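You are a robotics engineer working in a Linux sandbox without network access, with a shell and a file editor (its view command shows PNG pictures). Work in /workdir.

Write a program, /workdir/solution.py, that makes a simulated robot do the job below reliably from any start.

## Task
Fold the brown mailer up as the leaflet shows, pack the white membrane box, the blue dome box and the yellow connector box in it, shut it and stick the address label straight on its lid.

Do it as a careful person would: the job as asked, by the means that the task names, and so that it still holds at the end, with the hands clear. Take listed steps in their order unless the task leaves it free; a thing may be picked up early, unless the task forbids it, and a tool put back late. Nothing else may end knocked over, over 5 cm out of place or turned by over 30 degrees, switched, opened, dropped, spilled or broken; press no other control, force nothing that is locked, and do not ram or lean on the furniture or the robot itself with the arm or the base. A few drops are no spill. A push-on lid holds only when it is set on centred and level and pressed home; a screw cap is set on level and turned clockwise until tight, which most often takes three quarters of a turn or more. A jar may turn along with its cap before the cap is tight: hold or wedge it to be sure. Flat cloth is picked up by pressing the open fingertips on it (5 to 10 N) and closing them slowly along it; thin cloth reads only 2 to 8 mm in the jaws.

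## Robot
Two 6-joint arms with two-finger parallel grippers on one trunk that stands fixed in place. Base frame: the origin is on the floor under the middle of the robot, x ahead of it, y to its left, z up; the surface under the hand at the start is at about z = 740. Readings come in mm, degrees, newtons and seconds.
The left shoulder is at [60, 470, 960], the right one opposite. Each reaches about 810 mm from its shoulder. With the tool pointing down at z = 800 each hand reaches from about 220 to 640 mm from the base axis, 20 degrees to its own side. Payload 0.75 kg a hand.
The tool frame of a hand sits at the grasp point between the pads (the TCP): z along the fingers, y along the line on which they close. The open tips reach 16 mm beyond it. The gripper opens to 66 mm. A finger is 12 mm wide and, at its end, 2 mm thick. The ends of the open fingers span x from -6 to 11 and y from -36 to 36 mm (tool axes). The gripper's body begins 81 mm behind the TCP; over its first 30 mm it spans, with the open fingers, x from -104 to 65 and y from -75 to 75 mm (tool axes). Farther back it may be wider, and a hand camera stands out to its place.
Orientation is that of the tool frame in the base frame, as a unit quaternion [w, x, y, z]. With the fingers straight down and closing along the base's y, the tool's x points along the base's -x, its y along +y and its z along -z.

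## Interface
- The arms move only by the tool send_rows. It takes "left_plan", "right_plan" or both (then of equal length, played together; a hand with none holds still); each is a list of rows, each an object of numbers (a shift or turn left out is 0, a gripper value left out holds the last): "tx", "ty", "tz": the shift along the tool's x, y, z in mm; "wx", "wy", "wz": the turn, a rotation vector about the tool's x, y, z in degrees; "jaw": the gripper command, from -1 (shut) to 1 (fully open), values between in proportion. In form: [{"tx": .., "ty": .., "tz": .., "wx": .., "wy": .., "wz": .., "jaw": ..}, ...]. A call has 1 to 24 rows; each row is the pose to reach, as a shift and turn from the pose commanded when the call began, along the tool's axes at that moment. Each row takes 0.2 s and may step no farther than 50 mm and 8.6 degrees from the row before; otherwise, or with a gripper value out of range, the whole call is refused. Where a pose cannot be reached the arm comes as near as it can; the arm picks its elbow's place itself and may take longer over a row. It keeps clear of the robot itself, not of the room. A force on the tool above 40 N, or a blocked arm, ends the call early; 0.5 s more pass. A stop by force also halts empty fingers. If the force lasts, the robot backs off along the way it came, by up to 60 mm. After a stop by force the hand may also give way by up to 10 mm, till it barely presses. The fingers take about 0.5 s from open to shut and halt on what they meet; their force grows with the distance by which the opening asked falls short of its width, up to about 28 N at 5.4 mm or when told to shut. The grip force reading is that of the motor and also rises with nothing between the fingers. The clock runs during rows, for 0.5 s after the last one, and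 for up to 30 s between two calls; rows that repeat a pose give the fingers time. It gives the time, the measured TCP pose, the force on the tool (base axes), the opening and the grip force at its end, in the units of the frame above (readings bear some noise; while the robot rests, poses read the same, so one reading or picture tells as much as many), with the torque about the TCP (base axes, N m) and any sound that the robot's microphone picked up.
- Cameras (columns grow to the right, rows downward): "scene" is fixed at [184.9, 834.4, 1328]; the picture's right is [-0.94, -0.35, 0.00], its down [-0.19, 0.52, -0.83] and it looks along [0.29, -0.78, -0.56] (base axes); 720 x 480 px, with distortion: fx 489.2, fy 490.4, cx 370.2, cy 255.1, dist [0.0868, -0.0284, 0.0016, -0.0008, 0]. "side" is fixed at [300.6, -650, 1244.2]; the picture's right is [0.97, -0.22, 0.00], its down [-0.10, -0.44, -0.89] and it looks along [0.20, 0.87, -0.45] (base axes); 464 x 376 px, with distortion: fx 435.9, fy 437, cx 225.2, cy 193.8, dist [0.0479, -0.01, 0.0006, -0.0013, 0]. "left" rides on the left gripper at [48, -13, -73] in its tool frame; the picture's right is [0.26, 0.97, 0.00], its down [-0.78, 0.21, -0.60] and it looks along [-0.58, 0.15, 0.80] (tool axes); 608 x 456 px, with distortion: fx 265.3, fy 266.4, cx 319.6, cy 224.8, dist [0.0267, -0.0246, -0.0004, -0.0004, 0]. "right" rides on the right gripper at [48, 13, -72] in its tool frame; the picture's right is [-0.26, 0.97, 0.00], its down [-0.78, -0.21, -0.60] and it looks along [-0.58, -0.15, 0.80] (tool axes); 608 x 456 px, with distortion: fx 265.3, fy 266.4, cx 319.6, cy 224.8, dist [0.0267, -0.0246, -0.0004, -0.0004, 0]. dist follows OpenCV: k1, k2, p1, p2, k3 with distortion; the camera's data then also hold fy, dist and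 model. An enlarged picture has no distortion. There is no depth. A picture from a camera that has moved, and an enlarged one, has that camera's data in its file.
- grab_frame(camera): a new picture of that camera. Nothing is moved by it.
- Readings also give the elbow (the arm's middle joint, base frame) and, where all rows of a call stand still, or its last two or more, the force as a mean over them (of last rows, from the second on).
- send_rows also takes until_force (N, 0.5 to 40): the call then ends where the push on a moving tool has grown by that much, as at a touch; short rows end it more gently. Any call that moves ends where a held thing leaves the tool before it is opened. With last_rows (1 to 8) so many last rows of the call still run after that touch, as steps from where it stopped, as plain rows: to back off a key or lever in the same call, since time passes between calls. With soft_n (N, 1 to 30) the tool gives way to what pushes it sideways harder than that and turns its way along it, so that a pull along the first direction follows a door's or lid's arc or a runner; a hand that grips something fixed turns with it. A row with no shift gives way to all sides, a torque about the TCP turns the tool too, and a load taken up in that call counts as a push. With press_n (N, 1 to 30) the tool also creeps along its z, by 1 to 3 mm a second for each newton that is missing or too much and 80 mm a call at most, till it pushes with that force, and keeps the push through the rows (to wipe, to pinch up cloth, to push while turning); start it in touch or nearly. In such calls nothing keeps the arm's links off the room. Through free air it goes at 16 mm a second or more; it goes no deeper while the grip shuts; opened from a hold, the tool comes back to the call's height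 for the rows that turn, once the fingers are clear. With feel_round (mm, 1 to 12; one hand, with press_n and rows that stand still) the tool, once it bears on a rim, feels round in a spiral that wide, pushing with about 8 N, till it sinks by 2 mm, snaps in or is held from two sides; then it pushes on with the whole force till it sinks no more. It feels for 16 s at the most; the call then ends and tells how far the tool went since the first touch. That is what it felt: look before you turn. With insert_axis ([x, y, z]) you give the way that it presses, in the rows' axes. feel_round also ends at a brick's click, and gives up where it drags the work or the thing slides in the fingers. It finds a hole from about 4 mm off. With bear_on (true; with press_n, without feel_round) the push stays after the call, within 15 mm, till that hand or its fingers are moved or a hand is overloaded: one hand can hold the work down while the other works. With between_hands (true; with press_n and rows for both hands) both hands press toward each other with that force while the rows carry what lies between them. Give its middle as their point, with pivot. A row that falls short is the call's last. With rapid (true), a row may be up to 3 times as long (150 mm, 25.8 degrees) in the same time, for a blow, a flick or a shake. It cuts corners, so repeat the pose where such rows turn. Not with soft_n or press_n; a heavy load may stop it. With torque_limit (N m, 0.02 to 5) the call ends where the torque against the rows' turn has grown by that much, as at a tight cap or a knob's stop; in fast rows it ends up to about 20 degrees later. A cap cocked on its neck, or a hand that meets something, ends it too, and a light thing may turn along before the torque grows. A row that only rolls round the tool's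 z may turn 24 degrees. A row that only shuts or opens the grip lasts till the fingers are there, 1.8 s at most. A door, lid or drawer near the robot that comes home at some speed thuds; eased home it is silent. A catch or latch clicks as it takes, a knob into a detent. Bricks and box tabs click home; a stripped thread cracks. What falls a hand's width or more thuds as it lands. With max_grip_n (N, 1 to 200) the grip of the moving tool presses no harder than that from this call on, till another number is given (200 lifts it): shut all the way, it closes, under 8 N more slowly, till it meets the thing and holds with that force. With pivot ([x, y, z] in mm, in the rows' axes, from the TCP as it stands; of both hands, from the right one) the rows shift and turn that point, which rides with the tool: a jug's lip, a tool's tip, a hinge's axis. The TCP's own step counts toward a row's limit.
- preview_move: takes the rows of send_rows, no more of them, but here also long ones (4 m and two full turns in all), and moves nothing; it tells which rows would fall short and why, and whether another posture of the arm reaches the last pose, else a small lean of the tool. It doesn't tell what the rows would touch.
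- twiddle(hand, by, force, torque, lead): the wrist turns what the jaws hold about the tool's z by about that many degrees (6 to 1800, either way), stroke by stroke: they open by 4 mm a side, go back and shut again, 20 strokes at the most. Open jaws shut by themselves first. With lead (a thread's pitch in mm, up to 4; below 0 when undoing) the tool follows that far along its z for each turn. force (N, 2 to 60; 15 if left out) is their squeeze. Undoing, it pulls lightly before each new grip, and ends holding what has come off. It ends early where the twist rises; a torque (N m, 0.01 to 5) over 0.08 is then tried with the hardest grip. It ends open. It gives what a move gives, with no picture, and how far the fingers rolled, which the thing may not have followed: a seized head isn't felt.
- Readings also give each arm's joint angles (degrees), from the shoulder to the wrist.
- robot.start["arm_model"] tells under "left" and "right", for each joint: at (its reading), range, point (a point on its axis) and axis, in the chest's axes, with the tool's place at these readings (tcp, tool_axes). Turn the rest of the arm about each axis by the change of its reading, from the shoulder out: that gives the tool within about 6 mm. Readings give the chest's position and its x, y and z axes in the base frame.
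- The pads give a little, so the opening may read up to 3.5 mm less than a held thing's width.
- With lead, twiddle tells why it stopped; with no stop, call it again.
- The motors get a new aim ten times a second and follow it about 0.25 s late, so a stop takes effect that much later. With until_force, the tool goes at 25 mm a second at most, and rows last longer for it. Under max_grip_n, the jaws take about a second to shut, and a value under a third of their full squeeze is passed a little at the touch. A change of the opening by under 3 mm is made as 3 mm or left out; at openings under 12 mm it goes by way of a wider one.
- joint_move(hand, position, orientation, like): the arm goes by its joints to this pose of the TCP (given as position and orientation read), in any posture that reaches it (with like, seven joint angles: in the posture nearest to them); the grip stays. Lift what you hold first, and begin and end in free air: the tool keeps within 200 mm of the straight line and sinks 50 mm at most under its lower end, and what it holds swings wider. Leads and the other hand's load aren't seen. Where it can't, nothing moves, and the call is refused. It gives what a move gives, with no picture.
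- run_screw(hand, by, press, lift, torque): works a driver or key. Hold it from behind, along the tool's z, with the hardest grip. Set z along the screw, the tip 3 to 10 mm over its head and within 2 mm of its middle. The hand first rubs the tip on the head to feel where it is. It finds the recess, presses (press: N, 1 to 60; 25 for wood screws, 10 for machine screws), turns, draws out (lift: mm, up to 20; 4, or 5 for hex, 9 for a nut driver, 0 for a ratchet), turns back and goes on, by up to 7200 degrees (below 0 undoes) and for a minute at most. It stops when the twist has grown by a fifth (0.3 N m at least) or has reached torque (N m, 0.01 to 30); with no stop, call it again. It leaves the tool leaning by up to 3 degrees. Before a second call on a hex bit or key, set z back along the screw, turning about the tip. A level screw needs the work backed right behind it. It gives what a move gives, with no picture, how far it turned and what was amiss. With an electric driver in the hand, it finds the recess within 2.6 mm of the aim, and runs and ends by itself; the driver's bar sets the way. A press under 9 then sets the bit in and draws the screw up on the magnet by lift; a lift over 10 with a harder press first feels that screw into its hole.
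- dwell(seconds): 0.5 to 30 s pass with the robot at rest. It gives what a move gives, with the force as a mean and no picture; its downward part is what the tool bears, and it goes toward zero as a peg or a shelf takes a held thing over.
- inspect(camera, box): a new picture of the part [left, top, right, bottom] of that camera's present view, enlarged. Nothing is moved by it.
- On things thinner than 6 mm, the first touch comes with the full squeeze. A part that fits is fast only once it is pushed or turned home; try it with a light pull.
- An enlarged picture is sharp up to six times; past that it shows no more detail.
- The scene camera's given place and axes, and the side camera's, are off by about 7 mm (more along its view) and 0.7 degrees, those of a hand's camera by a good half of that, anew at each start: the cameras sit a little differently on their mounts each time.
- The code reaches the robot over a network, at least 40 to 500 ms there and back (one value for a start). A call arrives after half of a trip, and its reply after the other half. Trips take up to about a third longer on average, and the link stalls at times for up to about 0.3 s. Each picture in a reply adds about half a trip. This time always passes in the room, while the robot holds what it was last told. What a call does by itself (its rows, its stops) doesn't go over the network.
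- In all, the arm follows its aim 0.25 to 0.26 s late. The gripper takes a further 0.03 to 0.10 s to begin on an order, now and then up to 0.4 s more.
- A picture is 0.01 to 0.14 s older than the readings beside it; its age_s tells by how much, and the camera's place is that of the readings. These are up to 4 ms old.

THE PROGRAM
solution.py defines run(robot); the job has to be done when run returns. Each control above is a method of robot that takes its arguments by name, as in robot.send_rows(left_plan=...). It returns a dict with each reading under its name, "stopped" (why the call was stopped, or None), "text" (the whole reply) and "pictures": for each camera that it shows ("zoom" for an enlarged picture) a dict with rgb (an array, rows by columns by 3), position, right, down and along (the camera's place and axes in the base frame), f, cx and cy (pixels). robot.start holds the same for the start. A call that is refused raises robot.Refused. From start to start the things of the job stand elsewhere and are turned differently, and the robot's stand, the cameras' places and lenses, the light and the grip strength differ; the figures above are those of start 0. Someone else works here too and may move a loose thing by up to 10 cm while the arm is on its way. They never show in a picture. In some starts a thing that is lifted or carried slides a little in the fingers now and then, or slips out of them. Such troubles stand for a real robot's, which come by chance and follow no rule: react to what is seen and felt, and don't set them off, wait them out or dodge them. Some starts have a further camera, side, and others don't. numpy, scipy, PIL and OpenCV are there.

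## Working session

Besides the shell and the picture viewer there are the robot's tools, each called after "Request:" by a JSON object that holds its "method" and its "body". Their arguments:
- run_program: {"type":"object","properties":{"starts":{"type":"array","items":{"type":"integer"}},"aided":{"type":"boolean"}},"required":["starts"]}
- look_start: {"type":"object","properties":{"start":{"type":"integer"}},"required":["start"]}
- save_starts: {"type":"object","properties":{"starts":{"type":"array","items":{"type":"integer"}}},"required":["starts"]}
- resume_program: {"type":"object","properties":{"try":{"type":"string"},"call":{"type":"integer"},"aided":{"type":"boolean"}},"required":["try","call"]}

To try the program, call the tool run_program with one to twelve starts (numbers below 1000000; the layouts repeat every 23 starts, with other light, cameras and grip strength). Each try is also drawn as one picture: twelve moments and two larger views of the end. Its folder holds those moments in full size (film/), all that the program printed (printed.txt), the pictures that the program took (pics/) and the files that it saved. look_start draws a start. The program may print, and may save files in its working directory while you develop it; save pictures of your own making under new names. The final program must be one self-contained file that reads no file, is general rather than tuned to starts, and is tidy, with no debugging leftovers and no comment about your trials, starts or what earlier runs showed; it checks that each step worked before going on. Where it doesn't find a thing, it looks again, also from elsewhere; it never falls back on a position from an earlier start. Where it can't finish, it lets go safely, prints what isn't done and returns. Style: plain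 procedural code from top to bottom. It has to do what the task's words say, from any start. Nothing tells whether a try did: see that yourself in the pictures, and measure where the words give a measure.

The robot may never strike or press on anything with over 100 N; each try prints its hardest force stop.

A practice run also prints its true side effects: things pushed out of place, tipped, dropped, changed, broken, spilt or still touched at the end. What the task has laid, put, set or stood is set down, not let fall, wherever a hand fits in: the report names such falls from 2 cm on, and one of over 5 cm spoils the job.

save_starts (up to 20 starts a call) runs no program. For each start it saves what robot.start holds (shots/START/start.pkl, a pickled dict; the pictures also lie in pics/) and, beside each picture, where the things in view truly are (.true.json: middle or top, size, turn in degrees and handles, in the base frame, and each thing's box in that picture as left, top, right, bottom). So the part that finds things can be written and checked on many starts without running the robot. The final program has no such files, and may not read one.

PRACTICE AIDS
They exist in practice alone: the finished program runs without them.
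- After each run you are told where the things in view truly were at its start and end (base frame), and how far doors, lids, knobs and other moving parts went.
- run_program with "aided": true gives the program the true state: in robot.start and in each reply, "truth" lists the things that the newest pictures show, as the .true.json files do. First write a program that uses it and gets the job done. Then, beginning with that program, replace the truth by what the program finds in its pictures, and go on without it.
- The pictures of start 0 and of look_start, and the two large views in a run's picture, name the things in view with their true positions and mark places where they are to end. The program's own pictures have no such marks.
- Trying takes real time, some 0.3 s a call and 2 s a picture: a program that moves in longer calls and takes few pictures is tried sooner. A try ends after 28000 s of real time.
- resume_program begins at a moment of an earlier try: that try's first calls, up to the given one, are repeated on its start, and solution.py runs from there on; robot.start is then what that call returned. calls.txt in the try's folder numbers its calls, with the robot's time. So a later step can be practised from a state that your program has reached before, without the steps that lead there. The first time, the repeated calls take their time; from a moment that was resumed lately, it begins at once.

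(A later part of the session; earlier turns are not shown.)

```bash
cd /workdir; cat src/3_job.py | sed -n 1,470p
```

```text
# ---------------------------------------------------------------- small moves

X, Y, Z = np.eye(3)
SLACK = np.zeros(3)


def at(h, p, body, jaw, aside=0):
    """A hand's pose, given in the mailer's frame."""
    return S[MAILER] @ tool(h, p, body, jaw, aside)


def on(h, panel, angles, p, body, jaw=Z, aside=0):
    """A hand's pose, given from the middle of the card in the flat blank and folded along with a panel."""
    return S[MAILER] @ frames(angles)[panel] @ pose(1.5 * Z) @ tool(h, p, body, jaw, aside)


def spot(panel, angles, p):
    return apply(frames(angles)[panel], p + 1.5 * Z)


def force(x, y, z):
    return S[MAILER][:3, :3] @ (x, y, z)


def stay(h, rows=2, **how):
    step(h, [S['goal'][h]] * rows, **how)


def rise(h, height, **how):
    move(h, up(S['goal'][h], height), **how)


def bear(h, T, newtons, jaw=0):
    """Come down on a spot and bear on it."""
    swing(h, up(T, 70), up(T, 8), jaw=jaw, grip=200)
    move(h, T, speed=20)
    step(h, [tip(h)], push=-newtons * Z)


def lift_off(h):
    step(h, [up(S['goal'][h], z) for z in (2, 8)], push=SLACK)
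    rise(h, 62)


def leaning(p):
    """A pose of the left hand at p, leaning as little as its reach and the robot's trunk allow."""
    inward = unit((SHOULDER[LEFT] - p) * (1, 1, 0))
    poses = [tool(RIGHT, p, k * inward + (max(300 - p[0], 0) / 250, .15, 1), Y) for k in np.arange(0, .7, .05)]
    return next((T for T in poses if norm(reach(LEFT, T)) < 520), poses[-1])


def slide(start, end, newtons):
    """Bear on a thing and, if it is still there, draw it over the table."""
    path = [leaning(p) for p in np.linspace(start, end, 5)]
    bear(LEFT, path[0], newtons)
    if tip(LEFT)[2, 3] > start[2] - 8:
        move(LEFT, *path, speed=90, push=3.3 * unit(end - start) - newtons * Z)
    lift_off(LEFT)


def pinch(h, what):
    stay(h, 3, jaw=0, grip=200)
    if opening(h) < 1:
        raise Trouble(f'the {h} hand missed the {what}')


# ---------------------------------------------------------------- clearing the table

ROOM = flat(382, 175, 0)  # the middle of the room in which the blank is turned


def from_shoulder(p):
    return norm(p[..., :2] - SHOULDER[LEFT][:2], axis=-1)


def handy(p, margin=0):
    """Whether a box at p is within the left hand's reach, with room for a finger between it and the mailer."""
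    from_mailer = norm(p[..., :2] - S[MAILER][:2, 3], axis=-1)
    return (from_shoulder(p) < 572 - margin) & (p[..., 0] > 275 + margin) & (from_mailer > 150 + margin)


def grasp(T):
    """The left hand's pose on a box."""
    return pose(T[:3, 3] + 6 * Z, rot(z=wrap(heading(T[:, 0]) + 45, 180) - 45) @ rot(y=180))


def holds(name):
    return abs(opening(LEFT) - SHAPES[name]['width']) < 5


def approach(name):
    """Bring the left hand over a box and see it from there."""
    for _ in range(4):
        before = S[name]
        p = before[:3, 3]
        swing(LEFT, up(grasp(before), 85) if handy(p) else vantage(LEFT, p, 0, 60 * (p[0] > 350), 260), jaw=66)
        if not locate(name, [snap(LEFT)], TABLE, before):
            rise(LEFT, 150)
            find(name, TABLE)
        elif norm((S[name] - before)[:, 3]) < 15:
            return
    raise Trouble(f'the {name} does not stay in its place')


def clearance(name):
    """For each cell of the map, how far it is from all but this box and the bare table."""
    return distance_from(~S['bare'] + sum(footprint(other) for other in (MAILER, *BOXES) if other != name))


def footprint(name):
    mask = np.zeros(MAP.shape[:2], np.uint8)
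    for F, panel in zip(frames(S['angles'], name).values(), SHAPES[name]['panels'].values()):
        outline = apply(S[name] @ F, [(x, y, 0) for x, y in panel[3]])[:, :2]
        cv2.fillPoly(mask, [np.int32((outline - MAP[0, 0]) / CELL * 16)], 1, shift=4)
    return mask


def distance_from(mask):
    return CELL * cv2.distanceTransform(np.uint8(mask == 0), cv2.DIST_L2, 5)


def fetch(name):
    """Slide a box to where it is handy, by the shortest free way."""
    start = S[name][:3, 3] + 16 * Z
    gap = clearance(name) - SHAPES[name]['length'] / 2 - 5
    ends = MAP[handy(MAP, 25) & ~handy(MAP, 50)]
    ways = start[:2] + np.linspace(.2, 1, 9)[:, None] * (ends - start[:2])[:, None]
    cost = norm(ends - start[:2], axis=1) + 10 * np.maximum(5 - sample(gap, (ways - MAP[0, 0]) / CELL, -99), 0).mean(1)
    slide(start, np.r_[ends[cost.argmin()], start[2]], 8)


def pick(name):
    for _ in range(5):
        approach(name)
        if not handy(S[name][:, 3]):
            fetch(name)
            S[name] = flat(*S['goal'][LEFT][:2, 3], heading(S[name][:, 0]))
            continue
        T, width = grasp(S[name]), SHAPES[name]['width']
        swing(LEFT, up(T, 60), up(T, 25), jaw=width + 16, grip=15)
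        move(LEFT, T, speed=50)
        stay(LEFT, 5, jaw=width - 12)
        if holds(name):
            S['taken'][LEFT] = T
            return
        stay(LEFT, jaw=width + 16)
        rise(LEFT, 85)
    raise Trouble(f'the {name} cannot be picked up')


def in_the_way(name):
    p = S[name][:3, 3]
    return footprint(name)[around(ROOM, 228)].any() or p[1] < ROOM[1, 3] + 100 or not handy(p, 7)


def park(name):
    """Put a box down at the side, within reach and clear of the folding."""
    pick(name)
    size = np.ones((SHAPES[name]['width'] // CELL, SHAPES[name]['length'] // CELL))
    gap = cv2.erode(np.minimum(clearance(name), distance_from(around(ROOM, 220))), size)
    cost = norm(MAP - (590, 400), axis=-1) + 50 * np.maximum(24 - gap, 0)
    cells = handy(MAP, 25) & (MAP[..., 1] < 490)
    place = flat(*MAP[cells][cost[cells].argmin()], 0)
    move(LEFT, up(S['goal'][LEFT], 28), up(grasp(place), 28), up(grasp(place), 8), up(grasp(place), .5), speed=150)
    arrived = holds(name)
    S['taken'].clear()
    stay(LEFT, jaw=SHAPES[name]['width'] + 16)
    rise(LEFT, 85, jaw=66)
    if not (arrived and locate(name, [snap(LEFT)], TABLE, place)):
        find(name, TABLE)


def take_stock():
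    """Find the things, and the bare table between them."""
    views = calibrate()
    for name, z in ((LABEL, FEEDER), *((name, TABLE) for name in BOXES)):
        if not locate(name, views, z):
            find(name, z)
    bare = cv2.medianBlur(chart(views, lambda view: tint(view, 'bare'), TABLE), 5) > -.2
    S['bare'] = bare | (distance_from(sum(footprint(name) for name in (MAILER, *BOXES))) < 24)


def watch():
    """Have the right hand's camera overlook the room."""
    swing(RIGHT, vantage(RIGHT, apply(ROOM, (25, 75, 0)), 20, 480, 330), jaw=66)


def clear_table():
    swing(RIGHT, overhead(RIGHT, 330, 310))
    for _ in range(8):
        names = list(filter(in_the_way, BOXES))
        if not names:
            return
        park(min(names, key=lambda name: from_shoulder(S[name][:, 3])))
    raise Trouble('the boxes are still in the way')


# ---------------------------------------------------------------- the flat blank

FEEDER = TABLE + 75
STATION = flat(345, 195, -90)
# A point on each edge panel's crease, the heading in which the panel lies from there, and its width.
EDGES = {'left inner': (-149, 20, 180, 46), 'right inner': (149, -20, 0, 46),
         'front': (-30, -48.5, -90, 49), 'tuck': (-25, 191, 90, 41.6)}


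def astride(edge, inset, height, tilt, width, lean=0):
    """A pose with the jaws across a crease, the inner finger so far inside it and the hand tilted inward."""
    x, y, outward, _ = edge
    s = -np.sign(lean) or np.sign(cos(heading(S[MAILER][:, 0]) + outward - 60))
    body, jaw = (-sin(tilt), lean, cos(tilt)), (s * cos(tilt), 0, s * sin(tilt))
    hand = tool(RIGHT, (-inset, 0, height + 5 * abs(lean)), body, jaw, -s * width / 2)
    return S[MAILER] @ flat(x, y, outward, 0) @ hand


def middle_of(T):
    return (T @ PIVOT)[:3, 3]


def draw(goal):
    """Slide the blank until its middle lies at the goal."""
    for _ in range(5):
        middle = middle_of(S[MAILER])
        ahead = 70 * unit((SHOULDER[LEFT] - middle) * (1, 1, 0)) + 3 * Z
        swing(LEFT, up(leaning(middle + ahead), 120), jaw=66)
        look()
        middle = middle_of(S[MAILER])
        if norm(middle - goal) < 22:
            return
        slide(middle + ahead, goal + ahead, 14)
        S[MAILER] = pose(goal - middle) @ S[MAILER]
    raise Trouble('the blank does not follow the hand')


def prise(name, least=28):
    """Raise an edge panel off the table: one finger bears on the card inside the crease, the other squeezes its rim."""
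    edge = EDGES[name]
    wide = edge[3]
    inset = min(62 - wide, 14)
    home = middle_of(S[MAILER])
    S['angles'].setdefault(name, 0)

    def hand(height, tilt, width, slip=0):
        return astride(edge, inset + slip, height, tilt, width)

    for attempt in range(9):
        swing(LEFT, hand(70, 0, 66), jaw=66, grip=12 if 'inner' in name else 17)
        look({name: 0}, {name: 20}, {name: 40})
        angle = S['angles'][name]
        if angle > least:
            return
        if norm(middle_of(S[MAILER]) - home) > 45:
            draw(home)
        if norm((hand(70, 0, 66) - S['goal'][LEFT])[:, 3]) > 25:
            continue
        tilt = attempt % 3 - 2.5 if angle < 5 else 0
        move(LEFT, hand(50, tilt, 66), hand(10, tilt, 66))
        step(LEFT, [hand(z, tilt, 66) for z in (7, 4, 3.5)])
        stay(LEFT, 1, push=-18 * Z)
        step(LEFT, [hand(3.5, tilt, 65), hand(3.5, tilt, 64)], jaw=wide - 4 - angle / 2)
        chords = {t: inset * cos(t) + np.sqrt(wide ** 2 - (inset * sin(t)) ** 2) for t in (14, 28, 42)}
        arc = [hand(3.5 + 2 * sin(t), t, chord - angle / 5, t / 10) for t, chord in chords.items()]
        move(LEFT, *arc, turn=42, push=force(*-2 * toward(edge[2])) - 25 * Z)
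        width = min(opening(LEFT) + 4, 66)
        step(LEFT, [hand(5, 38, width, 4), hand(5, 32, width, 4)], jaw=width, push=-5 * Z)
        move(LEFT, hand(3.5, -3, 66, 4), jaw=66, turn=30)  # a finger that is lifted aslant may hook the card
        lift_off(LEFT)
    raise Trouble(f'the {name} panel does not come up')


def seize(name, edge, lean=0):
    """Close the left hand on a raised panel, which stands it up between the fingers."""
    for least in (28, 34, 37):
        if lean:
            look({name: 30})
        else:
            prise(name, least)
        swing(LEFT, astride(edge, 10, 70, -3, 64, lean), astride(edge, 10, 12, -3, 64, lean), jaw=64, grip=12)
        move(LEFT, astride(edge, 10, 3, 0, 64, lean), speed=25)
        stay(LEFT, push=-18 * Z)
        move(LEFT, astride(edge, 10, 3, 3, 40, lean), astride(edge, 10, 3, 3, 16, lean), jaw=16, speed=10)
        move(LEFT, astride(edge, 0, 6, 0, 0, lean), jaw=0, push=-2 * Z, speed=8, grip=200)
        if 1 < opening(LEFT) < 6 and norm((S['goal'][LEFT] - tip(LEFT))[:, 3]) < 12:
            S['angles'][name] = 88
            return
        stay(LEFT, jaw=64, push=SLACK)
        rise(LEFT, 70)
    raise Trouble(f'the {name} panel cannot be gripped')


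def release(name):
    S['angles'][name] = 48
    move(LEFT, astride(EDGES[name], 6, 7, 0, 50), jaw=50, speed=20, push=SLACK)
    move(LEFT, astride(EDGES[name], 14, 70, 0, 66), jaw=66)
    look({name: 38})


def lay_ready():
    """Turn the blank by its edge panels until its front faces the robot."""
    draw(apply(ROOM, (0, -20, 0)))
    watch()
    for _ in range(5):
        yaw = heading(S[MAILER][:, 0])
        if span(S[MAILER], STATION, 14, 7) < 1:
            return
        strokes = {name: np.clip(wrap(-48 - yaw) - 42, -5 - a, 132 - a) for name in EDGES
                   for a in [wrap(yaw + EDGES[name][2])] if 5 < a < 132}
        name = max(strokes, key=lambda name: abs(strokes[name]))
        seize(name, EDGES[name])
        turn = strokes[name] + wrap(yaw - heading(S[MAILER][:, 0]))
        start = S[MAILER] @ PIVOT
        end = pose(middle_of(STATION), rot(z=turn) @ start[:3, :3])
        way = [mix(start, end, f) @ inv(start) @ S['goal'][LEFT] for f in np.arange(1, 9) / 8]
        move(LEFT, *way, speed=120, push=SLACK)
        S[MAILER] = end @ inv(PIVOT)
        release(name)
    raise Trouble('the blank cannot be turned')


def raise_edges():
    for name in ('left inner', 'right inner'):
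        if S['angles'].get(name, 0) < 35:
            prise(name, 32)
    if S['angles'].get('front', 0) < 38:
        seize('front', EDGES['front'])
        S[MAILER] = flat(352, 210, -90)
        move(LEFT, astride(EDGES['front'], 0, 6, 0, 0), speed=100)
        release('front')


# ---------------------------------------------------------------- the long walls

def back_wall():
    """Lead the back wall over by the tuck flap and press it down so far that it springs back upright."""
    def lead(wall, lid=0, tuck=None):
        tuck = np.interp(wall, (0, 90, 150), (90, 8, -8)) if tuck is None else tuck
        return on(LEFT, 'tuck', {'back': wall, 'lid': lid, 'tuck': tuck}, (25, 195, 0), Y)

    def holder(*p):
        return at(RIGHT, p, (.4, -.31, 1), (-1, -.08, 0))

    def presser(wall, lid):
        return at(RIGHT, spot('lid', {'back': wall, 'lid': lid}, (25, 108, -3)), (.5, 0, 1), -X)

    seize('tuck', EDGES['tuck'])
    S[MAILER] = flat(350, 135, -90)
    move(LEFT, astride(EDGES['tuck'], 0, 6, 0, 0), speed=120)
    look()
    swing(RIGHT, holder(150, -25, 130))
    bear(RIGHT, holder(76, -26, 3), 18)
    for part in ((10, 25), (40, 55, 70), (85, 100), (110, 117)):
        move(LEFT, *map(lead, part), speed=70, push=force(0, -2 * sin(part[-1]), 2 * cos(part[-1]) - 2))
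    play({LEFT: [lead(117)], RIGHT: [up(S['goal'][RIGHT], z) for z in (2, 8)]}, {}, {LEFT: -3 * Z, RIGHT: SLACK})
    move(RIGHT, holder(140, -30, 50), holder(200, -25, 110))
    S[MAILER] = mix(S[MAILER], flat(418, 100, -90), .4)
    move(LEFT, lead(128), lead(135), speed=70)
    S[MAILER] = flat(418, 100, -90)
    S['angles'].update(back=138, lid=26, tuck=-20)
    move(LEFT, lead(135, 10, -10), lead(138, 26, -20), speed=70)
    look()

    swing(RIGHT, at(RIGHT, (150, 40, 130), (.42, 0, 1), -X))
    move(RIGHT, up(presser(138, 26), 60), up(presser(138, 26), 8))
    for wall, lid, newtons in ((141, 22, 12), (146, 17, 20), (150, 12, 21), (152, 10, 19), (152, 10, 16)):
        T = presser(wall, lid)
        if wall > 141:  # the ears, which meet the side flaps, yield slowly
            T[2, 3] = max(T[2, 3], tip(RIGHT)[2, 3] - 3.5)
        play({RIGHT: [mix(S['goal'][RIGHT], T, f) for f in (.3, .6, .8, 1, 1)],
              LEFT: [lead(wall, lid, 144 - wall - lid)]}, {}, {RIGHT: force(0, -newtons / 10, -newtons), LEFT: SLACK})
    wait(2)
    S['angles'].update({'back': 135, 'lid': 0, 'tuck': 0, 'left back ear': -35, 'right back ear': -35})
    play({RIGHT: line(RIGHT, [presser(150, 0), presser(138, 0), up(presser(138, 0), 10)], 25),
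          LEFT: line(LEFT, [lead(150, 0, -10), lead(140, 0, -8), lead(135, 0, -6)], 45)}, {}, {RIGHT: SLACK, LEFT: -Z})
    move(RIGHT, up(presser(135, 0), 60), at(RIGHT, (200, 30, 130), (.42, 0, 1), -X))
    S['angles'].update(back=86, tuck=20)
    move(LEFT, *map(lead, (120, 108, 96, 87)), speed=100, push=SLACK)  # past upright, its ears would scrape
    stay(LEFT, jaw=40)
    move(LEFT, back(lead(87), 60), at(LEFT, (120, -40, 240), (.1, -.1, 1), -Y))
    look({'back': 80, 'tuck': 30})
    if S['angles']['back'] < 75:
        raise Trouble('the back wall springs back')


def front_hold(h, height, tilt=-8):
    return astride((-55 if h == LEFT else 45, -48.5, -90, 49), 0, height, tilt, 0, .25 * SIDE[h])


def let_go(h):
    S['holder'] = None
    stay(h, 1, push=SLACK)
    step(h, [up(S['goal'][h], z) for z in (4, 8)], jaw=30)
    rise(h, 100)


def peer(h):
    swing(h, at(h, (210, -20, 150), (.8, 0, 1), -X), jaw=66)


def front_wall():
    """Stand the front wall up and hold the mailer down by it."""
    edge = (-55, -48.5, -90, 49)
    swing(LEFT, astride(edge, 10, 150, -3, 64, -.25), jaw=64)
    seize('front', edge, -.25)
    S[MAILER] = flat(364, 132, -90)
    move(LEFT, front_hold(LEFT, 6), speed=100)
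    move(LEFT, front_hold(LEFT, 5), push=-15 * Z)
    S['holder'] = LEFT
    peer(RIGHT)
    look({'front': 80})


def change_hands():
    """Pass the front wall to the right hand."""
    swing(RIGHT, front_hold(RIGHT, 150), jaw=66)
    look()
    move(RIGHT, front_hold(RIGHT, 70), jaw=40)
    move(RIGHT, front_hold(RIGHT, 6), speed=120)
    pinch(RIGHT, 'front wall')
    let_go(LEFT)
    move(LEFT, at(LEFT, (170, -60, 150), (.2, -.1, 1), Y))
    S[MAILER] = flat(380, 40, -79)
    move(RIGHT, front_hold(RIGHT, 6), speed=100)
    move(RIGHT, front_hold(RIGHT, 5), push=-15 * Z)
    S['holder'] = RIGHT
    peer(LEFT)
    look()


def steady_for(h):
    """Have the other hand hold the front wall while this one works on its side."""
    if not S['holder']:
        swing(RIGHT, at(RIGHT, (200, 30, 130), (.42, 0, 1), -X))
        front_wall()
    if S['holder'] == h:
        change_hands()


# ---------------------------------------------------------------- the sides

def fold_ear(h, wall):
    """Sweep an ear inward, with shut fingers, almost flat against its wall."""
    s, name = (1 if wall == 'back' else -1), f'{h} {wall} ear'
    start = int(np.clip(S['angles'].get(name, 0), -45, 40))

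    def hand(p, k=0):
        if wall == 'front':
            return at(h, p, (.15, -.05 - .2 * k, 1), X)
        return at(h, p, (.82 + k * (.14 if h == LEFT else -.25), .05 - .44 * k, 1), toward(160 + 30 * min(k, 1)))

    def folded(angle):
        return {wall: 84 + 2 * s, f'right {wall} ear': angle, name: angle}

    def behind(angle):
        p = spot(f'right {wall} ear', folded(angle), (122, s * 70, -7))
        p += np.interp(angle, (-40, 20), (1, 0)) * np.array((3, 13 * s, 0))
        return hand(p, np.interp(angle, (0, 80, 110, 168), (0, 1, 1, 1.3)))

    def push(angle):
        return force(*1.3 * frames(folded(angle))[name][:3, 2])

    y = s * max(62 - 44 * sin(start), 76)
    move(h, hand((150, y, 80)), hand((135, y, 20)), behind(min(start, 0) - 8), jaw=0, speed=120)
    S['angles'][name] = 90
    move(h, *map(behind, range(start, 61, 20)), push=push(60), speed=60)
    move(h, *map(behind, (80, 100, 120, 149 + 19 * s)), push=push(130), speed=60)
    wait(2.5)
    move(h, behind(110), up(behind(95), 45), push=SLACK)


def fold_ears(h):
```

```bash
cd /workdir; cat src/3_job.py | sed -n 470,982p
```

```text
def fold_ears(h):
    steady_for(h)
    for wall, body, jaw in (('back', (.7, 0, 1), -X), ('front', (.25, -.1, 1), X)):
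        name = f'{h} {wall} ear'
        for _ in range(4):
            before = S['angles'].get(name, 0)
            if before > 62:
                break
            swing(h, at(h, (170, -20, 110), body, jaw), jaw=0)
            fold_ear(h, wall)
            move(h, at(h, (170, -10, 110), body, jaw))
            stay(h, jaw=66)
            look({name: before}, {name: 55})
        else:
            raise Trouble(f'the {name} does not stay in')


def crease_side(h):
    """Break the creases of a side wall, the one at its top most of all."""
    def hand(outer, top, inner, out, off=0):
        angles = {f'{h} outer': outer, f'{h} top': top, f'{h} inner': inner}
        return on(h, f'{h} inner', angles, (149 + out, -8, off), (1, -.2, 0), -Z)

    steady_for(h)
    inward, deep = force(-SIDE[h], 0, 0), -10.5 - SIDE[h]
    T = at(h, (203, -8, 4), (.2, -.2, 1), X, 33)
    swing(h, up(T, 90), jaw=66, grip=200)
    move(h, T)
    move(h, hand(0, 0, 82, 10), jaw=0, speed=18)
    if opening(h) < 1:
        raise Trouble(f'the {h} hand missed the side flap')
    move(h, hand(20, 0, 65, 12), hand(45, 0, 42, 12), hand(70, 0, 18, 12), hand(86, 0, 0, 12),
         speed=50, push=1.5 * inward)
    move(h, hand(76, 0, 0, 12, -34), jaw=50, push=SLACK, speed=60)
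    move(h, hand(76, 0, 0, deep, -34), speed=50)
    move(h, hand(76, 0, 0, deep, -10), hand(80, 0, 0, deep), jaw=14, speed=40, push=inward)
    pinch(h, 'side wall')
    move(h, hand(72, 15, 0, -9.8), hand(60, 30, 0, -8.8), hand(40, 56, 0, -6.8), speed=50, push=-2 * inward - 2 * Z)
    move(h, hand(25, 74, 0, -5.8), hand(12, 88, 0, -4.8), hand(4, 97, 0, -3.8), speed=50, push=-3 * Z)
    wait(3)
    move(h, hand(30, 68, 0, -4), hand(55, 42, 0, -4), hand(86, 12, 0, -4), speed=70, push=1.5 * inward)
    wait(2)
    S['angles'].update({f'{h} outer': 48, f'{h} top': 40, f'{h} inner': 15})
    move(h, hand(70, 22, 0, -4), hand(48, 40, 0, -4), push=SLACK, speed=80)
    move(h, hand(48, 40, 0, 2, 3), jaw=40, speed=20)
    move(h, hand(48, 40, 0, 70, 3))


def right_walls():
    """Nudge the back wall upright by its lid, and turn the front wall upright."""
    def hand(*p):
        return at(LEFT, p, (.4, -.2, 1), X)

    def behind(angle):
        return hand(*spot('back', {'back': angle}, (65, 220, -7)))

    swing(LEFT, hand(130, 0, 215), jaw=0)
    move(LEFT, hand(120, 115, 215), hand(65, 115, 205), behind(70))
    move(LEFT, behind(78), behind(85), behind(91), speed=120)
    move(LEFT, hand(65, 70, 215), hand(150, 0, 215))
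    move(RIGHT, pose(S['goal'][RIGHT][:3, 3], front_hold(RIGHT, 5, 1)[:3, :3]))
    S['angles'].update(back=89, front=89)


def lock_side(h):
    """Roll a side wall over the ears between the open fingers, then squeeze it and push its tab home."""
    def fork(outer, inner, k=1):
        d = np.subtract(outer, inner)
        middle = np.add(outer, inner) / 2
        return at(h, (middle[0], -8 * k, middle[1]), (-d[1] / norm(d), -.08 - .16 * k, d[0] / norm(d)), (d[0], 0, d[1]))

    def squeeze(height, width=10):
        return fork((95, height), (95 - width, height))

    creases, clicks = [f'{h} {name}' for name in ('outer', 'top', 'inner')], S['clicks']
    for _ in range(3):
        swing(h, fork((183, 122), (173, 125), 0), jaw=10, grip=200)
        look()
        move(h, fork((183, 52), (173, 55), 0), fork((148, 52), (138, 55), 0), speed=100)
        for outer, inner, k in (((148, 32), (102, 53), 0), ((118, 36), (72, 58), 0), ((96, 38), (58, 54), .2),
                                ((96, 35), (63, 46), .6), ((96, 33), (70, 38), 1), ((96, 33), (77, 35), 1)):
            width = norm(np.subtract(outer, inner))
            move(h, fork(outer, inner, k), jaw=width, push=force(-SIDE[h], 0, 0), speed=30, turn=25)
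        move(h, squeeze(19, 27), jaw=27, speed=25)
        step(h, [squeeze(20, 22), squeeze(22, 17), squeeze(24, 13), squeeze(25), squeeze(26)], jaw=9, push=SLACK)
        stay(h, 3, jaw=0)
        step(h, [squeeze(z) for z in (26, 24, 22)], jaw=0, push=-24 * Z)
        step(h, [squeeze(z) for z in (21, 19.5, 18)], jaw=0, push=-27 * Z)
        step(h, [tip(h)] * 2, jaw=0, push=SLACK)
        stay(h, 1, jaw=40)
        S['angles'].update(dict.fromkeys(creases, 90))
        rise(h, 100, jaw=66)
        look(dict(zip(creases, (55, 50, 60))))
        upright = S['angles'][f'{h} outer'] > 78
        if upright and S['clicks'] == clicks:  # the tab rests on the rim of its slot
            bear(h, at(h, (86, -8, 54), (0, -.4, 1), -Y), 28)
            wait(1)
            lift_off(h)
            move(h, at(h, (170, -20, 130), (0, -.4, 1), -Y))
        if upright and S['clicks'] > clicks:
            return
    raise Trouble(f'the {h} side wall does not lock')


def clamp(h, y=-28):
    """Hold the mailer down by a locked side wall."""
    if S['holder'] == h:
        return
    swing(h, at(h, (100, y - 5, 125), (0, -.3, 1), X), jaw=36, grip=200)
    look()
    T = at(h, (90, y, 36), (0, -.3, 1), X)
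    move(h, up(T, 45), T, speed=120)
    pinch(h, 'side wall')
    stay(h, push=-15 * Z)
    S['holder'] = h


def unclamp(h):
    S['holder'] = None
    stay(h, 1, push=SLACK)
    stay(h, jaw=36)
    rise(h, 80)


def bring(h, x, y, yaw=-90):
    """Move the clamped mailer to where the other hand can work on it."""
    stay(h, 1, push=SLACK)
    T, S[MAILER] = flat(x, y, yaw) @ inv(S[MAILER]) @ S['goal'][h], flat(x, y, yaw)
    move(h, T, speed=80)
    stay(h, 1, push=-15 * Z)


def left_side():
    steady_for(LEFT)
    right_walls()
    lock_side(LEFT)
    let_go(RIGHT)


def right_side():
    swing(RIGHT, at(RIGHT, (170, -20, 150), (.2, -.1, 1), X))
    clamp(LEFT, -20)
    bring(LEFT, 366, 103)
    lock_side(RIGHT)


# ---------------------------------------------------------------- the lid

def beside(h):
    return at(h, (150, 0, 170), (.2, 0, 1), -Y)


def stand_by():
    swing(RIGHT, at(RIGHT, (205, -40, 150), (0, -.3, 1), X), jaw=66)


def fold_wing(h):
    """Twist a wing of the lid inward, then crimp it flat on the lid so that it springs back square."""
    name = f'{h} wing'

    def held(angle):
        return on(h, name, {**lid, name: angle}, (107, 155, 0), (.27, 1, 0))

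    def crimp(x, inside, outside=12):
        return on(h, 'lid', lid, (x, 156, (inside - outside) / 2), (1, 1, 0))

    S['angles'].setdefault(name, 0)
    for _ in range(4):
        swing(h, at(h, (70, -30, 180), (.2, -.15, 1), X), jaw=36)
        look({name: 0}, {name: 55})
        lid, angle = {key: S['angles'][key] for key in ('back', 'lid')}, S['angles'][name]
        if angle > 75:
            return
        swing(h, beside(h))
        if angle < 45:
            swing(h, back(held(angle), 50))
            move(h, held(angle), speed=100)
            stay(h, 3, jaw=0)
            move(h, *map(held, np.linspace(angle, 105, 5)[1:]))
            wait(2)
            move(h, held(80), held(58))
            stay(h, jaw=24)
            move(h, back(held(58), 45))
        S['angles'][name] = 91
        swing(h, back(crimp(125, 23), 30), jaw=35)
        move(h, crimp(125, 23))
        for x, inside, outside in ((85, 23, 12), (68, 21, 12), (60, 14, 8)):
            move(h, crimp(x, inside, outside), jaw=inside + outside, speed=40, push=force(-SIDE[h], 0, 0))
        step(h, [crimp(60, 5, 2)] * 4, jaw=4, push=SLACK)
        move(h, crimp(70, 23), jaw=35, speed=30)
        move(h, back(crimp(110, 23), 30))
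    raise Trouble(f'the {name} does not stay folded')


def right_wing():
    clamp(LEFT, -20)
    fold_wing(RIGHT)
    swing(RIGHT, at(RIGHT, (130, -40, 150), (0, -.3, 1), X))
    unclamp(LEFT)


def left_wing():
    swing(LEFT, at(LEFT, (150, -20, 170), (.2, -.15, 1), X))
    clamp(RIGHT)
    bring(RIGHT, 368, 60)
    fold_wing(LEFT)


def fold_tuck():
    """Fold the tuck flap forward while leaning the lid back, out of the way of the packing."""
    def held(lid, tuck, out=14):
        return on(LEFT, 'tuck', {'back': wall, 'lid': lid, 'tuck': tuck}, (40, 191 + out, 0), (.2, 1, 0))

    swing(LEFT, up(beside(LEFT), 70), jaw=44)
    clamp(RIGHT)
    bring(RIGHT, 367, 110)
    for _ in range(3):
        look({'lid': 0, 'tuck': 15})
        wall, lid, tuck = (S['angles'][name] for name in ('back', 'lid', 'tuck'))
        if lid < -25 and tuck > 45:
            unclamp(RIGHT)
            stand_by()
            return
        move(LEFT, held(lid, tuck / 2, 65), jaw=44)
        move(LEFT, held(lid, tuck / 2), speed=100)
        stay(LEFT, 3, jaw=0)
        S['angles'].update(lid=-36, tuck=60)
        move(LEFT, held(-14, 25), held(-30, 50), turn=40, speed=60, push=force(0, 1.5, -2))
        move(LEFT, held(-48, 80), held(-66, 110), turn=40, speed=60)
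        wait(4)
        move(LEFT, held(-50, 85), held(-36, 60), push=SLACK)
        stay(LEFT, jaw=30)
        move(LEFT, held(-36, 60, 70), up(beside(LEFT), 70))
    raise Trouble('the tuck flap does not stay folded')


def place_of(name):
    """Where a thing lies in the mailer's frame, seen from above."""
    return (inv(S[MAILER]) @ S[name])[:2, 3]


def carry_in(name, x, y, z):
    """Pick a box up and set it down at its place in the mailer."""
    def hand(x, y, z):
        return at(LEFT, (-x, y, z), Z, -Y if name == WHITE else X)

    pick(name)
    rise(LEFT, 28)
    swing(LEFT, hand(-190, -10, 36))
    look()
    if holds(name):
        move(LEFT, hand(-180, -8, 80), hand(x, -8, 80), hand(x, y, 68), speed=150)
    if holds(name):
        move(LEFT, hand(x, y, max(z + 6.5, 14)), speed=50)  # the fingers fit no lower between the walls
        stay(LEFT, 3, jaw=SHAPES[name]['width'] + 7)
        move(LEFT, hand(x, y, 68), hand(x, -10, 85), speed=120)
    S['taken'].clear()


def shove(name, x, z):
    """Push a box that has fallen short off the left wall and on to its place; the right hand backs the mailer."""
    def hand(x, z):
        return at(LEFT, (-x, -8, z), (max(x / 230, -.35), -.22, 1), X)

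    def backing(x, z):
        return at(RIGHT, (x, -8, z), (.7, 0, 1), Y)

    end = x - SHAPES[name]['length' if name == WHITE else 'width'] / 2 - 3
    swing(LEFT, hand(-160, 130))
    swing(RIGHT, backing(170, 150), backing(115, 40), backing(99, 24), jaw=0)
    move(LEFT, hand(-160, 56), jaw=0)
    move(LEFT, hand(-70, 56), hand(-81, 56), hand(-81, z + 9), speed=50)
    move(LEFT, hand(-67, z + 9), speed=20)
    if tip(LEFT)[2, 3] < TABLE + z + 13:  # the finger is behind the box, not on it
        move(LEFT, hand(end, z + 9), speed=50)
    rise(LEFT, 80 - z)
    swing(RIGHT, backing(170, 150))
    stand_by()


def outside(name):
    return (abs(place_of(name)) > (100, 55)).any()


def pack(name, x, y, z):
    on_table = outside(name)
    for _ in range(6):
        if on_table:
            carry_in(name, x, y, z)
        else:
            shove(name, x, z)
        swing(LEFT, at(LEFT, (80, -20, 120), (.1, -.1, 1), -Y), jaw=66)
        if locate(name, look()[:1], TABLE + z, S[MAILER]) and (abs(place_of(name) - (x, y)) < (9, 24)).all():
            return
        on_table = locate(name, survey(), TABLE) and outside(name)
    raise Trouble(f'the {name} does not get into the mailer')


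def tuck_in():
    """Bend the tuck flap in between the fingers and carry the lid forward until the flap is behind the front wall.

    The flap is bent no farther than need be: its spring is what keeps the lid shut.
    """
    def crimp(y, inside, outside, tilt):
        return on(LEFT, 'lid', lid, (35, y, inside), (.2, 1, tilt), Z, (inside + outside) / 2)

    def ridge(angle):
        angles = {'back': 90, 'lid': angle, 'tuck': 118}
        a = spot('lid', angles, (33, 191 - np.interp(angle, (-30, 40), (16, 28)), -1.5))
        d = spot('tuck', angles, (33, 217, -1.5)) - a
        return at(LEFT, a + d / 2, (.2, unit(d)[2], -unit(d)[1]), d), norm(d)

    swing(LEFT, up(beside(LEFT), 60), grip=200)
    clamp(RIGHT)
    bring(RIGHT, 364, 100, -79)
    look()
    lid = {name: S['angles'][name] for name in ('back', 'lid')}
    swing(LEFT, back(crimp(228, 8, 28, .55), 25), crimp(228, 8, 28, .55), jaw=36)
    for y, inside, outside, tilt in ((211, 20, 18, .45), (194, 25, 18, .3), (179, 25, 16, .2)):
        move(LEFT, crimp(y, inside, outside, tilt), jaw=inside + outside, speed=40, push=force(0, -1, -2))
    for angle in (-20, 0):
        T, width = ridge(angle)
        move(LEFT, T, jaw=width, speed=30, push=-4 * Z)
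    unclamp(RIGHT)
    stand_by()
    S['angles'].update(lid=75, tuck=95)
    for part in ((15, 30), (45, 58), (66, 72)):
        move(LEFT, *[ridge(angle)[0] for angle in part], speed=40, turn=35, push=-2 * Z)
    move(LEFT, on_lid(74, 25, 33), jaw=33, speed=30, turn=30)
    move(LEFT, on_lid(77, 8), jaw=36, speed=30, turn=30)


def on_lid(angle, tilt=0, width=36):
    p = spot('lid', {'back': 90, 'lid': angle}, (30, 163, -1.5))
    return at(LEFT, p, (.1, -sin(tilt), cos(tilt)), -Y, -width / 2)


def check_lid():
    swing(LEFT, at(LEFT, (220, 0, 90), (.4, 0, 1), -Y), jaw=66)
    look({'lid': 55}, {'lid': 75})
    if S['angles']['lid'] < 82:
        raise Trouble('the lid springs open')


def shut():
    if S['angles']['lid'] < 10:
        tuck_in()
    elif S['angles']['lid'] > 64:
        swing(LEFT, up(on_lid(70), 60), on_lid(70), jaw=36)
    else:
        raise Trouble('the tuck flap has missed the front wall')
    move(LEFT, on_lid(82), on_lid(91), speed=30, turn=30)
    stay(LEFT, 3, push=-18 * Z)
    S['angles'].update(lid=90, tuck=90)
    wait(3)
    lift_off(LEFT)
    check_lid()


# ---------------------------------------------------------------- the label

def nip(slope, skew):
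    """The right hand's pose on the free corner of a label."""
    return pose((29.5 - slope / 10, -13.5, .3), rot(y=-slope)) @ tool(RIGHT, np.zeros(3), toward(skew), Z)


def reach_for_label():
    """Bring the right hand over the label at a slant that its wrist allows; give the way to peel it, and the skew."""
    slants = [(24, -15), (34, -15), (45, -15), (56, -15), (56, 8), (60, 20)]  # ever farther from the robot's trunk
    if S[LABEL][0, 3] > 380 and heading(S[LABEL][:, 0]) > -108:
        slants = [(48, -30), (56, -15)] + slants  # clear of the shelf beside the table
    swing(RIGHT, overhead(RIGHT), jaw=28, grip=200)
    for slope, skew in slants:
        start = 20 * toward(1.6 * skew)
        way = [S[LABEL] @ pose(p) @ nip(slope, skew)
               for p in (start + 70 * Z, start + slope / 4 * Z, (0, 0, 0), (-3, -4, 15), (-10, -10, 55))]
        if all(abs(q[3]) < 160 and q[4] > 12 for q in [inverse(RIGHT, T) for T in way]):
            swing(RIGHT, up(way[0], 20))
            if possible(RIGHT, [pose((-6, 0, -5)) @ T for T in way]):
                return way, skew
    raise Trouble('the label is out of reach')


def take_label():
    """Peel the label off its feeder, and give the hand's pose in the label's frame."""
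    swing(RIGHT, overhead(RIGHT), jaw=66)
    swing(RIGHT, vantage(RIGHT, S[LABEL][:3, 3], 0, 60, 190))
    if not locate(LABEL, [snap(RIGHT)], FEEDER, S[LABEL]):
        find(LABEL, FEEDER)
    (above, before, there, lifted, free), skew = reach_for_label()
    move(RIGHT, above, before)
    move(RIGHT, there, speed=40)
    step(RIGHT, [up(there, z) for z in (1, 2, 4, 4)], jaw=0)
    S['taken'][RIGHT] = up(there, 4)
    move(RIGHT, lifted, speed=20)
    move(RIGHT, free, speed=30)
    rise(RIGHT, 40)
    return pose(-2.5 * X) @ nip(0, skew)


def on_label(x, y):
    return at(LEFT, (-22 - x, y, 52), Z, -X)


def lay_label():
    """Set the label's far end on the lid, lower the rest, and hold it down while the right hand lets go."""
    def holder(slope, z=0):
        return S[MAILER] @ pose((22 - 38, 0, 51 + z), rot(y=-slope)) @ pose((38, 0, 0)) @ grip

    grip = take_label()
    swing(RIGHT, holder(24, 85))
    swing(LEFT, at(LEFT, (90, 0, 150), (.45, 0, 1), -X), jaw=66)
    look()
    move(RIGHT, holder(24, 24))
    found = fit([snap(LEFT)], LABEL, tip(RIGHT) @ inv(grip), {}, (8, 8, 2, 4, 6, 15), {}, (30, 20, 12, 6, 4, 3))
    if found['share'] < .6:
        raise Trouble('the label is not in the hand')
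    grip = inv(found['pose']) @ tip(RIGHT)
    move(RIGHT, holder(28, 10), speed=40, turn=30)
    move(RIGHT, *[pose(holder(slope)[:3, 3], holder(28)[:3, :3]) for slope in (28, 20, 12, 5)], speed=20)
    bear(LEFT, on_label(-22, 0), 14, 16)
    S['taken'].clear()
    T, away = up(S['goal'][RIGHT], 4), S['goal'][RIGHT][:3, 2] * (-1, -1, 0)
    move(RIGHT, T, jaw=12, speed=10)
    move(RIGHT, pose(28 * away + 3 * Z) @ T, speed=20)
    move(RIGHT, pose(100 * away + 50 * Z) @ T)
    lift_off(LEFT)


def press_label():
    """Press the label's corners down, and see that it lies straight and the lid is still shut."""
    for y in (12, -12):
        bear(LEFT, on_label(0, y), 13, 52)
        lift_off(LEFT)
    check_lid()
    if not (locate(LABEL, [snap(LEFT)], TABLE + 51, S[MAILER]) and (abs(place_of(LABEL)) < (44, 24)).all()):
        raise Trouble('the label is not on the lid')
    if abs(wrap(heading(S[LABEL][:, 0]) - heading(S[MAILER][:, 0]), 180)) > 5:
        raise Trouble('the label is askew')


# ---------------------------------------------------------------- the job

STEPS = [('find the things', take_stock),
         ('make room', clear_table),
         ('lay the blank ready', lay_ready),
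         ('raise its edges', raise_edges),
         ('fold the back wall up', back_wall),
         ('fold the front wall up and the right ears in', fold_ears, RIGHT),
         ('crease the right side', crease_side, RIGHT),
         ('fold the left ears in', fold_ears, LEFT),
         ('crease the left side', crease_side, LEFT),
         ('lock the left side', left_side),
         ('lock the right side', right_side),
         ('fold the right wing', right_wing),
         ('fold the left wing', left_wing),
         ('fold the tuck flap', fold_tuck),
         ('pack the white box', pack, WHITE, -18, 0, 3),
         ('pack the blue box', pack, BLUE, 11, 7, 19),
         ('pack the yellow box', pack, YELLOW, -41, 6, 19),
         ('shut the lid', shut),
         ('lay the label on the lid', lay_label),
         ('press it on', press_label)]


def begin(robot):
    S.clear()
    S.update(robot=robot, reply=robot.start, adrift=set(HANDS), command={}, grey={}, angles={},
             holder=None, taken={}, clicks=0)
    for key, size in (('offset', 6), ('mount', 6), ('bloom', 1), ('way', 6), ('push', 3)):
        S[key] = {h: np.zeros(size) for h in HANDS}
    S['goal'] = {h: tip(h) for h in HANDS}
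    S['camera'] = {h: inv(tip(h)) @ stated(robot.start['pictures'][h]) for h in HANDS}


def stand_clear():
    """Put back what is carried, let go of the mailer and lift both hands away."""
    for h in sorted(HANDS, key=lambda h: h == S['holder']):
        with suppress(Trouble):
            if h in S['taken']:
                rise(h, max(S['taken'][h][2, 3] + 90 - S['goal'][h][2, 3], 0))
                swing(h, up(S['taken'][h], 90))
                move(h, S['taken'][h], speed=60)
        with suppress(Trouble):
            stay(h, 1, push=SLACK)
            move(h, back(S['goal'][h], 5), jaw=opening(h) + 20, speed=10, grip=200)
            move(h, back(S['goal'][h], 50), speed=100)
            rise(h, max(TABLE + 230 - S['goal'][h][2, 3], 0))
        with suppress(Trouble):
            swing(h, overhead(h, 330, 330), jaw=66)
    S.update(holder=None, taken={})


def carry_out(do, arguments):
    """Do a step, starting it afresh after trouble; give the trouble that remains, if any."""
    for attempt in range(3):
        try:
            if attempt and do is not take_stock:
                look_afresh()
            return do(*arguments)
        except (Trouble, S['robot'].Refused) as error:
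            trouble = error
            stand_clear()
    return trouble


def run(robot):
    begin(robot)
    for number, (_, do, *arguments) in enumerate(STEPS):
        trouble = carry_out(do, arguments)
        if trouble:
            print(f'Gave up: {trouble}. Not done:', ', '.join(what for what, *_ in STEPS[number:]))
            return
```

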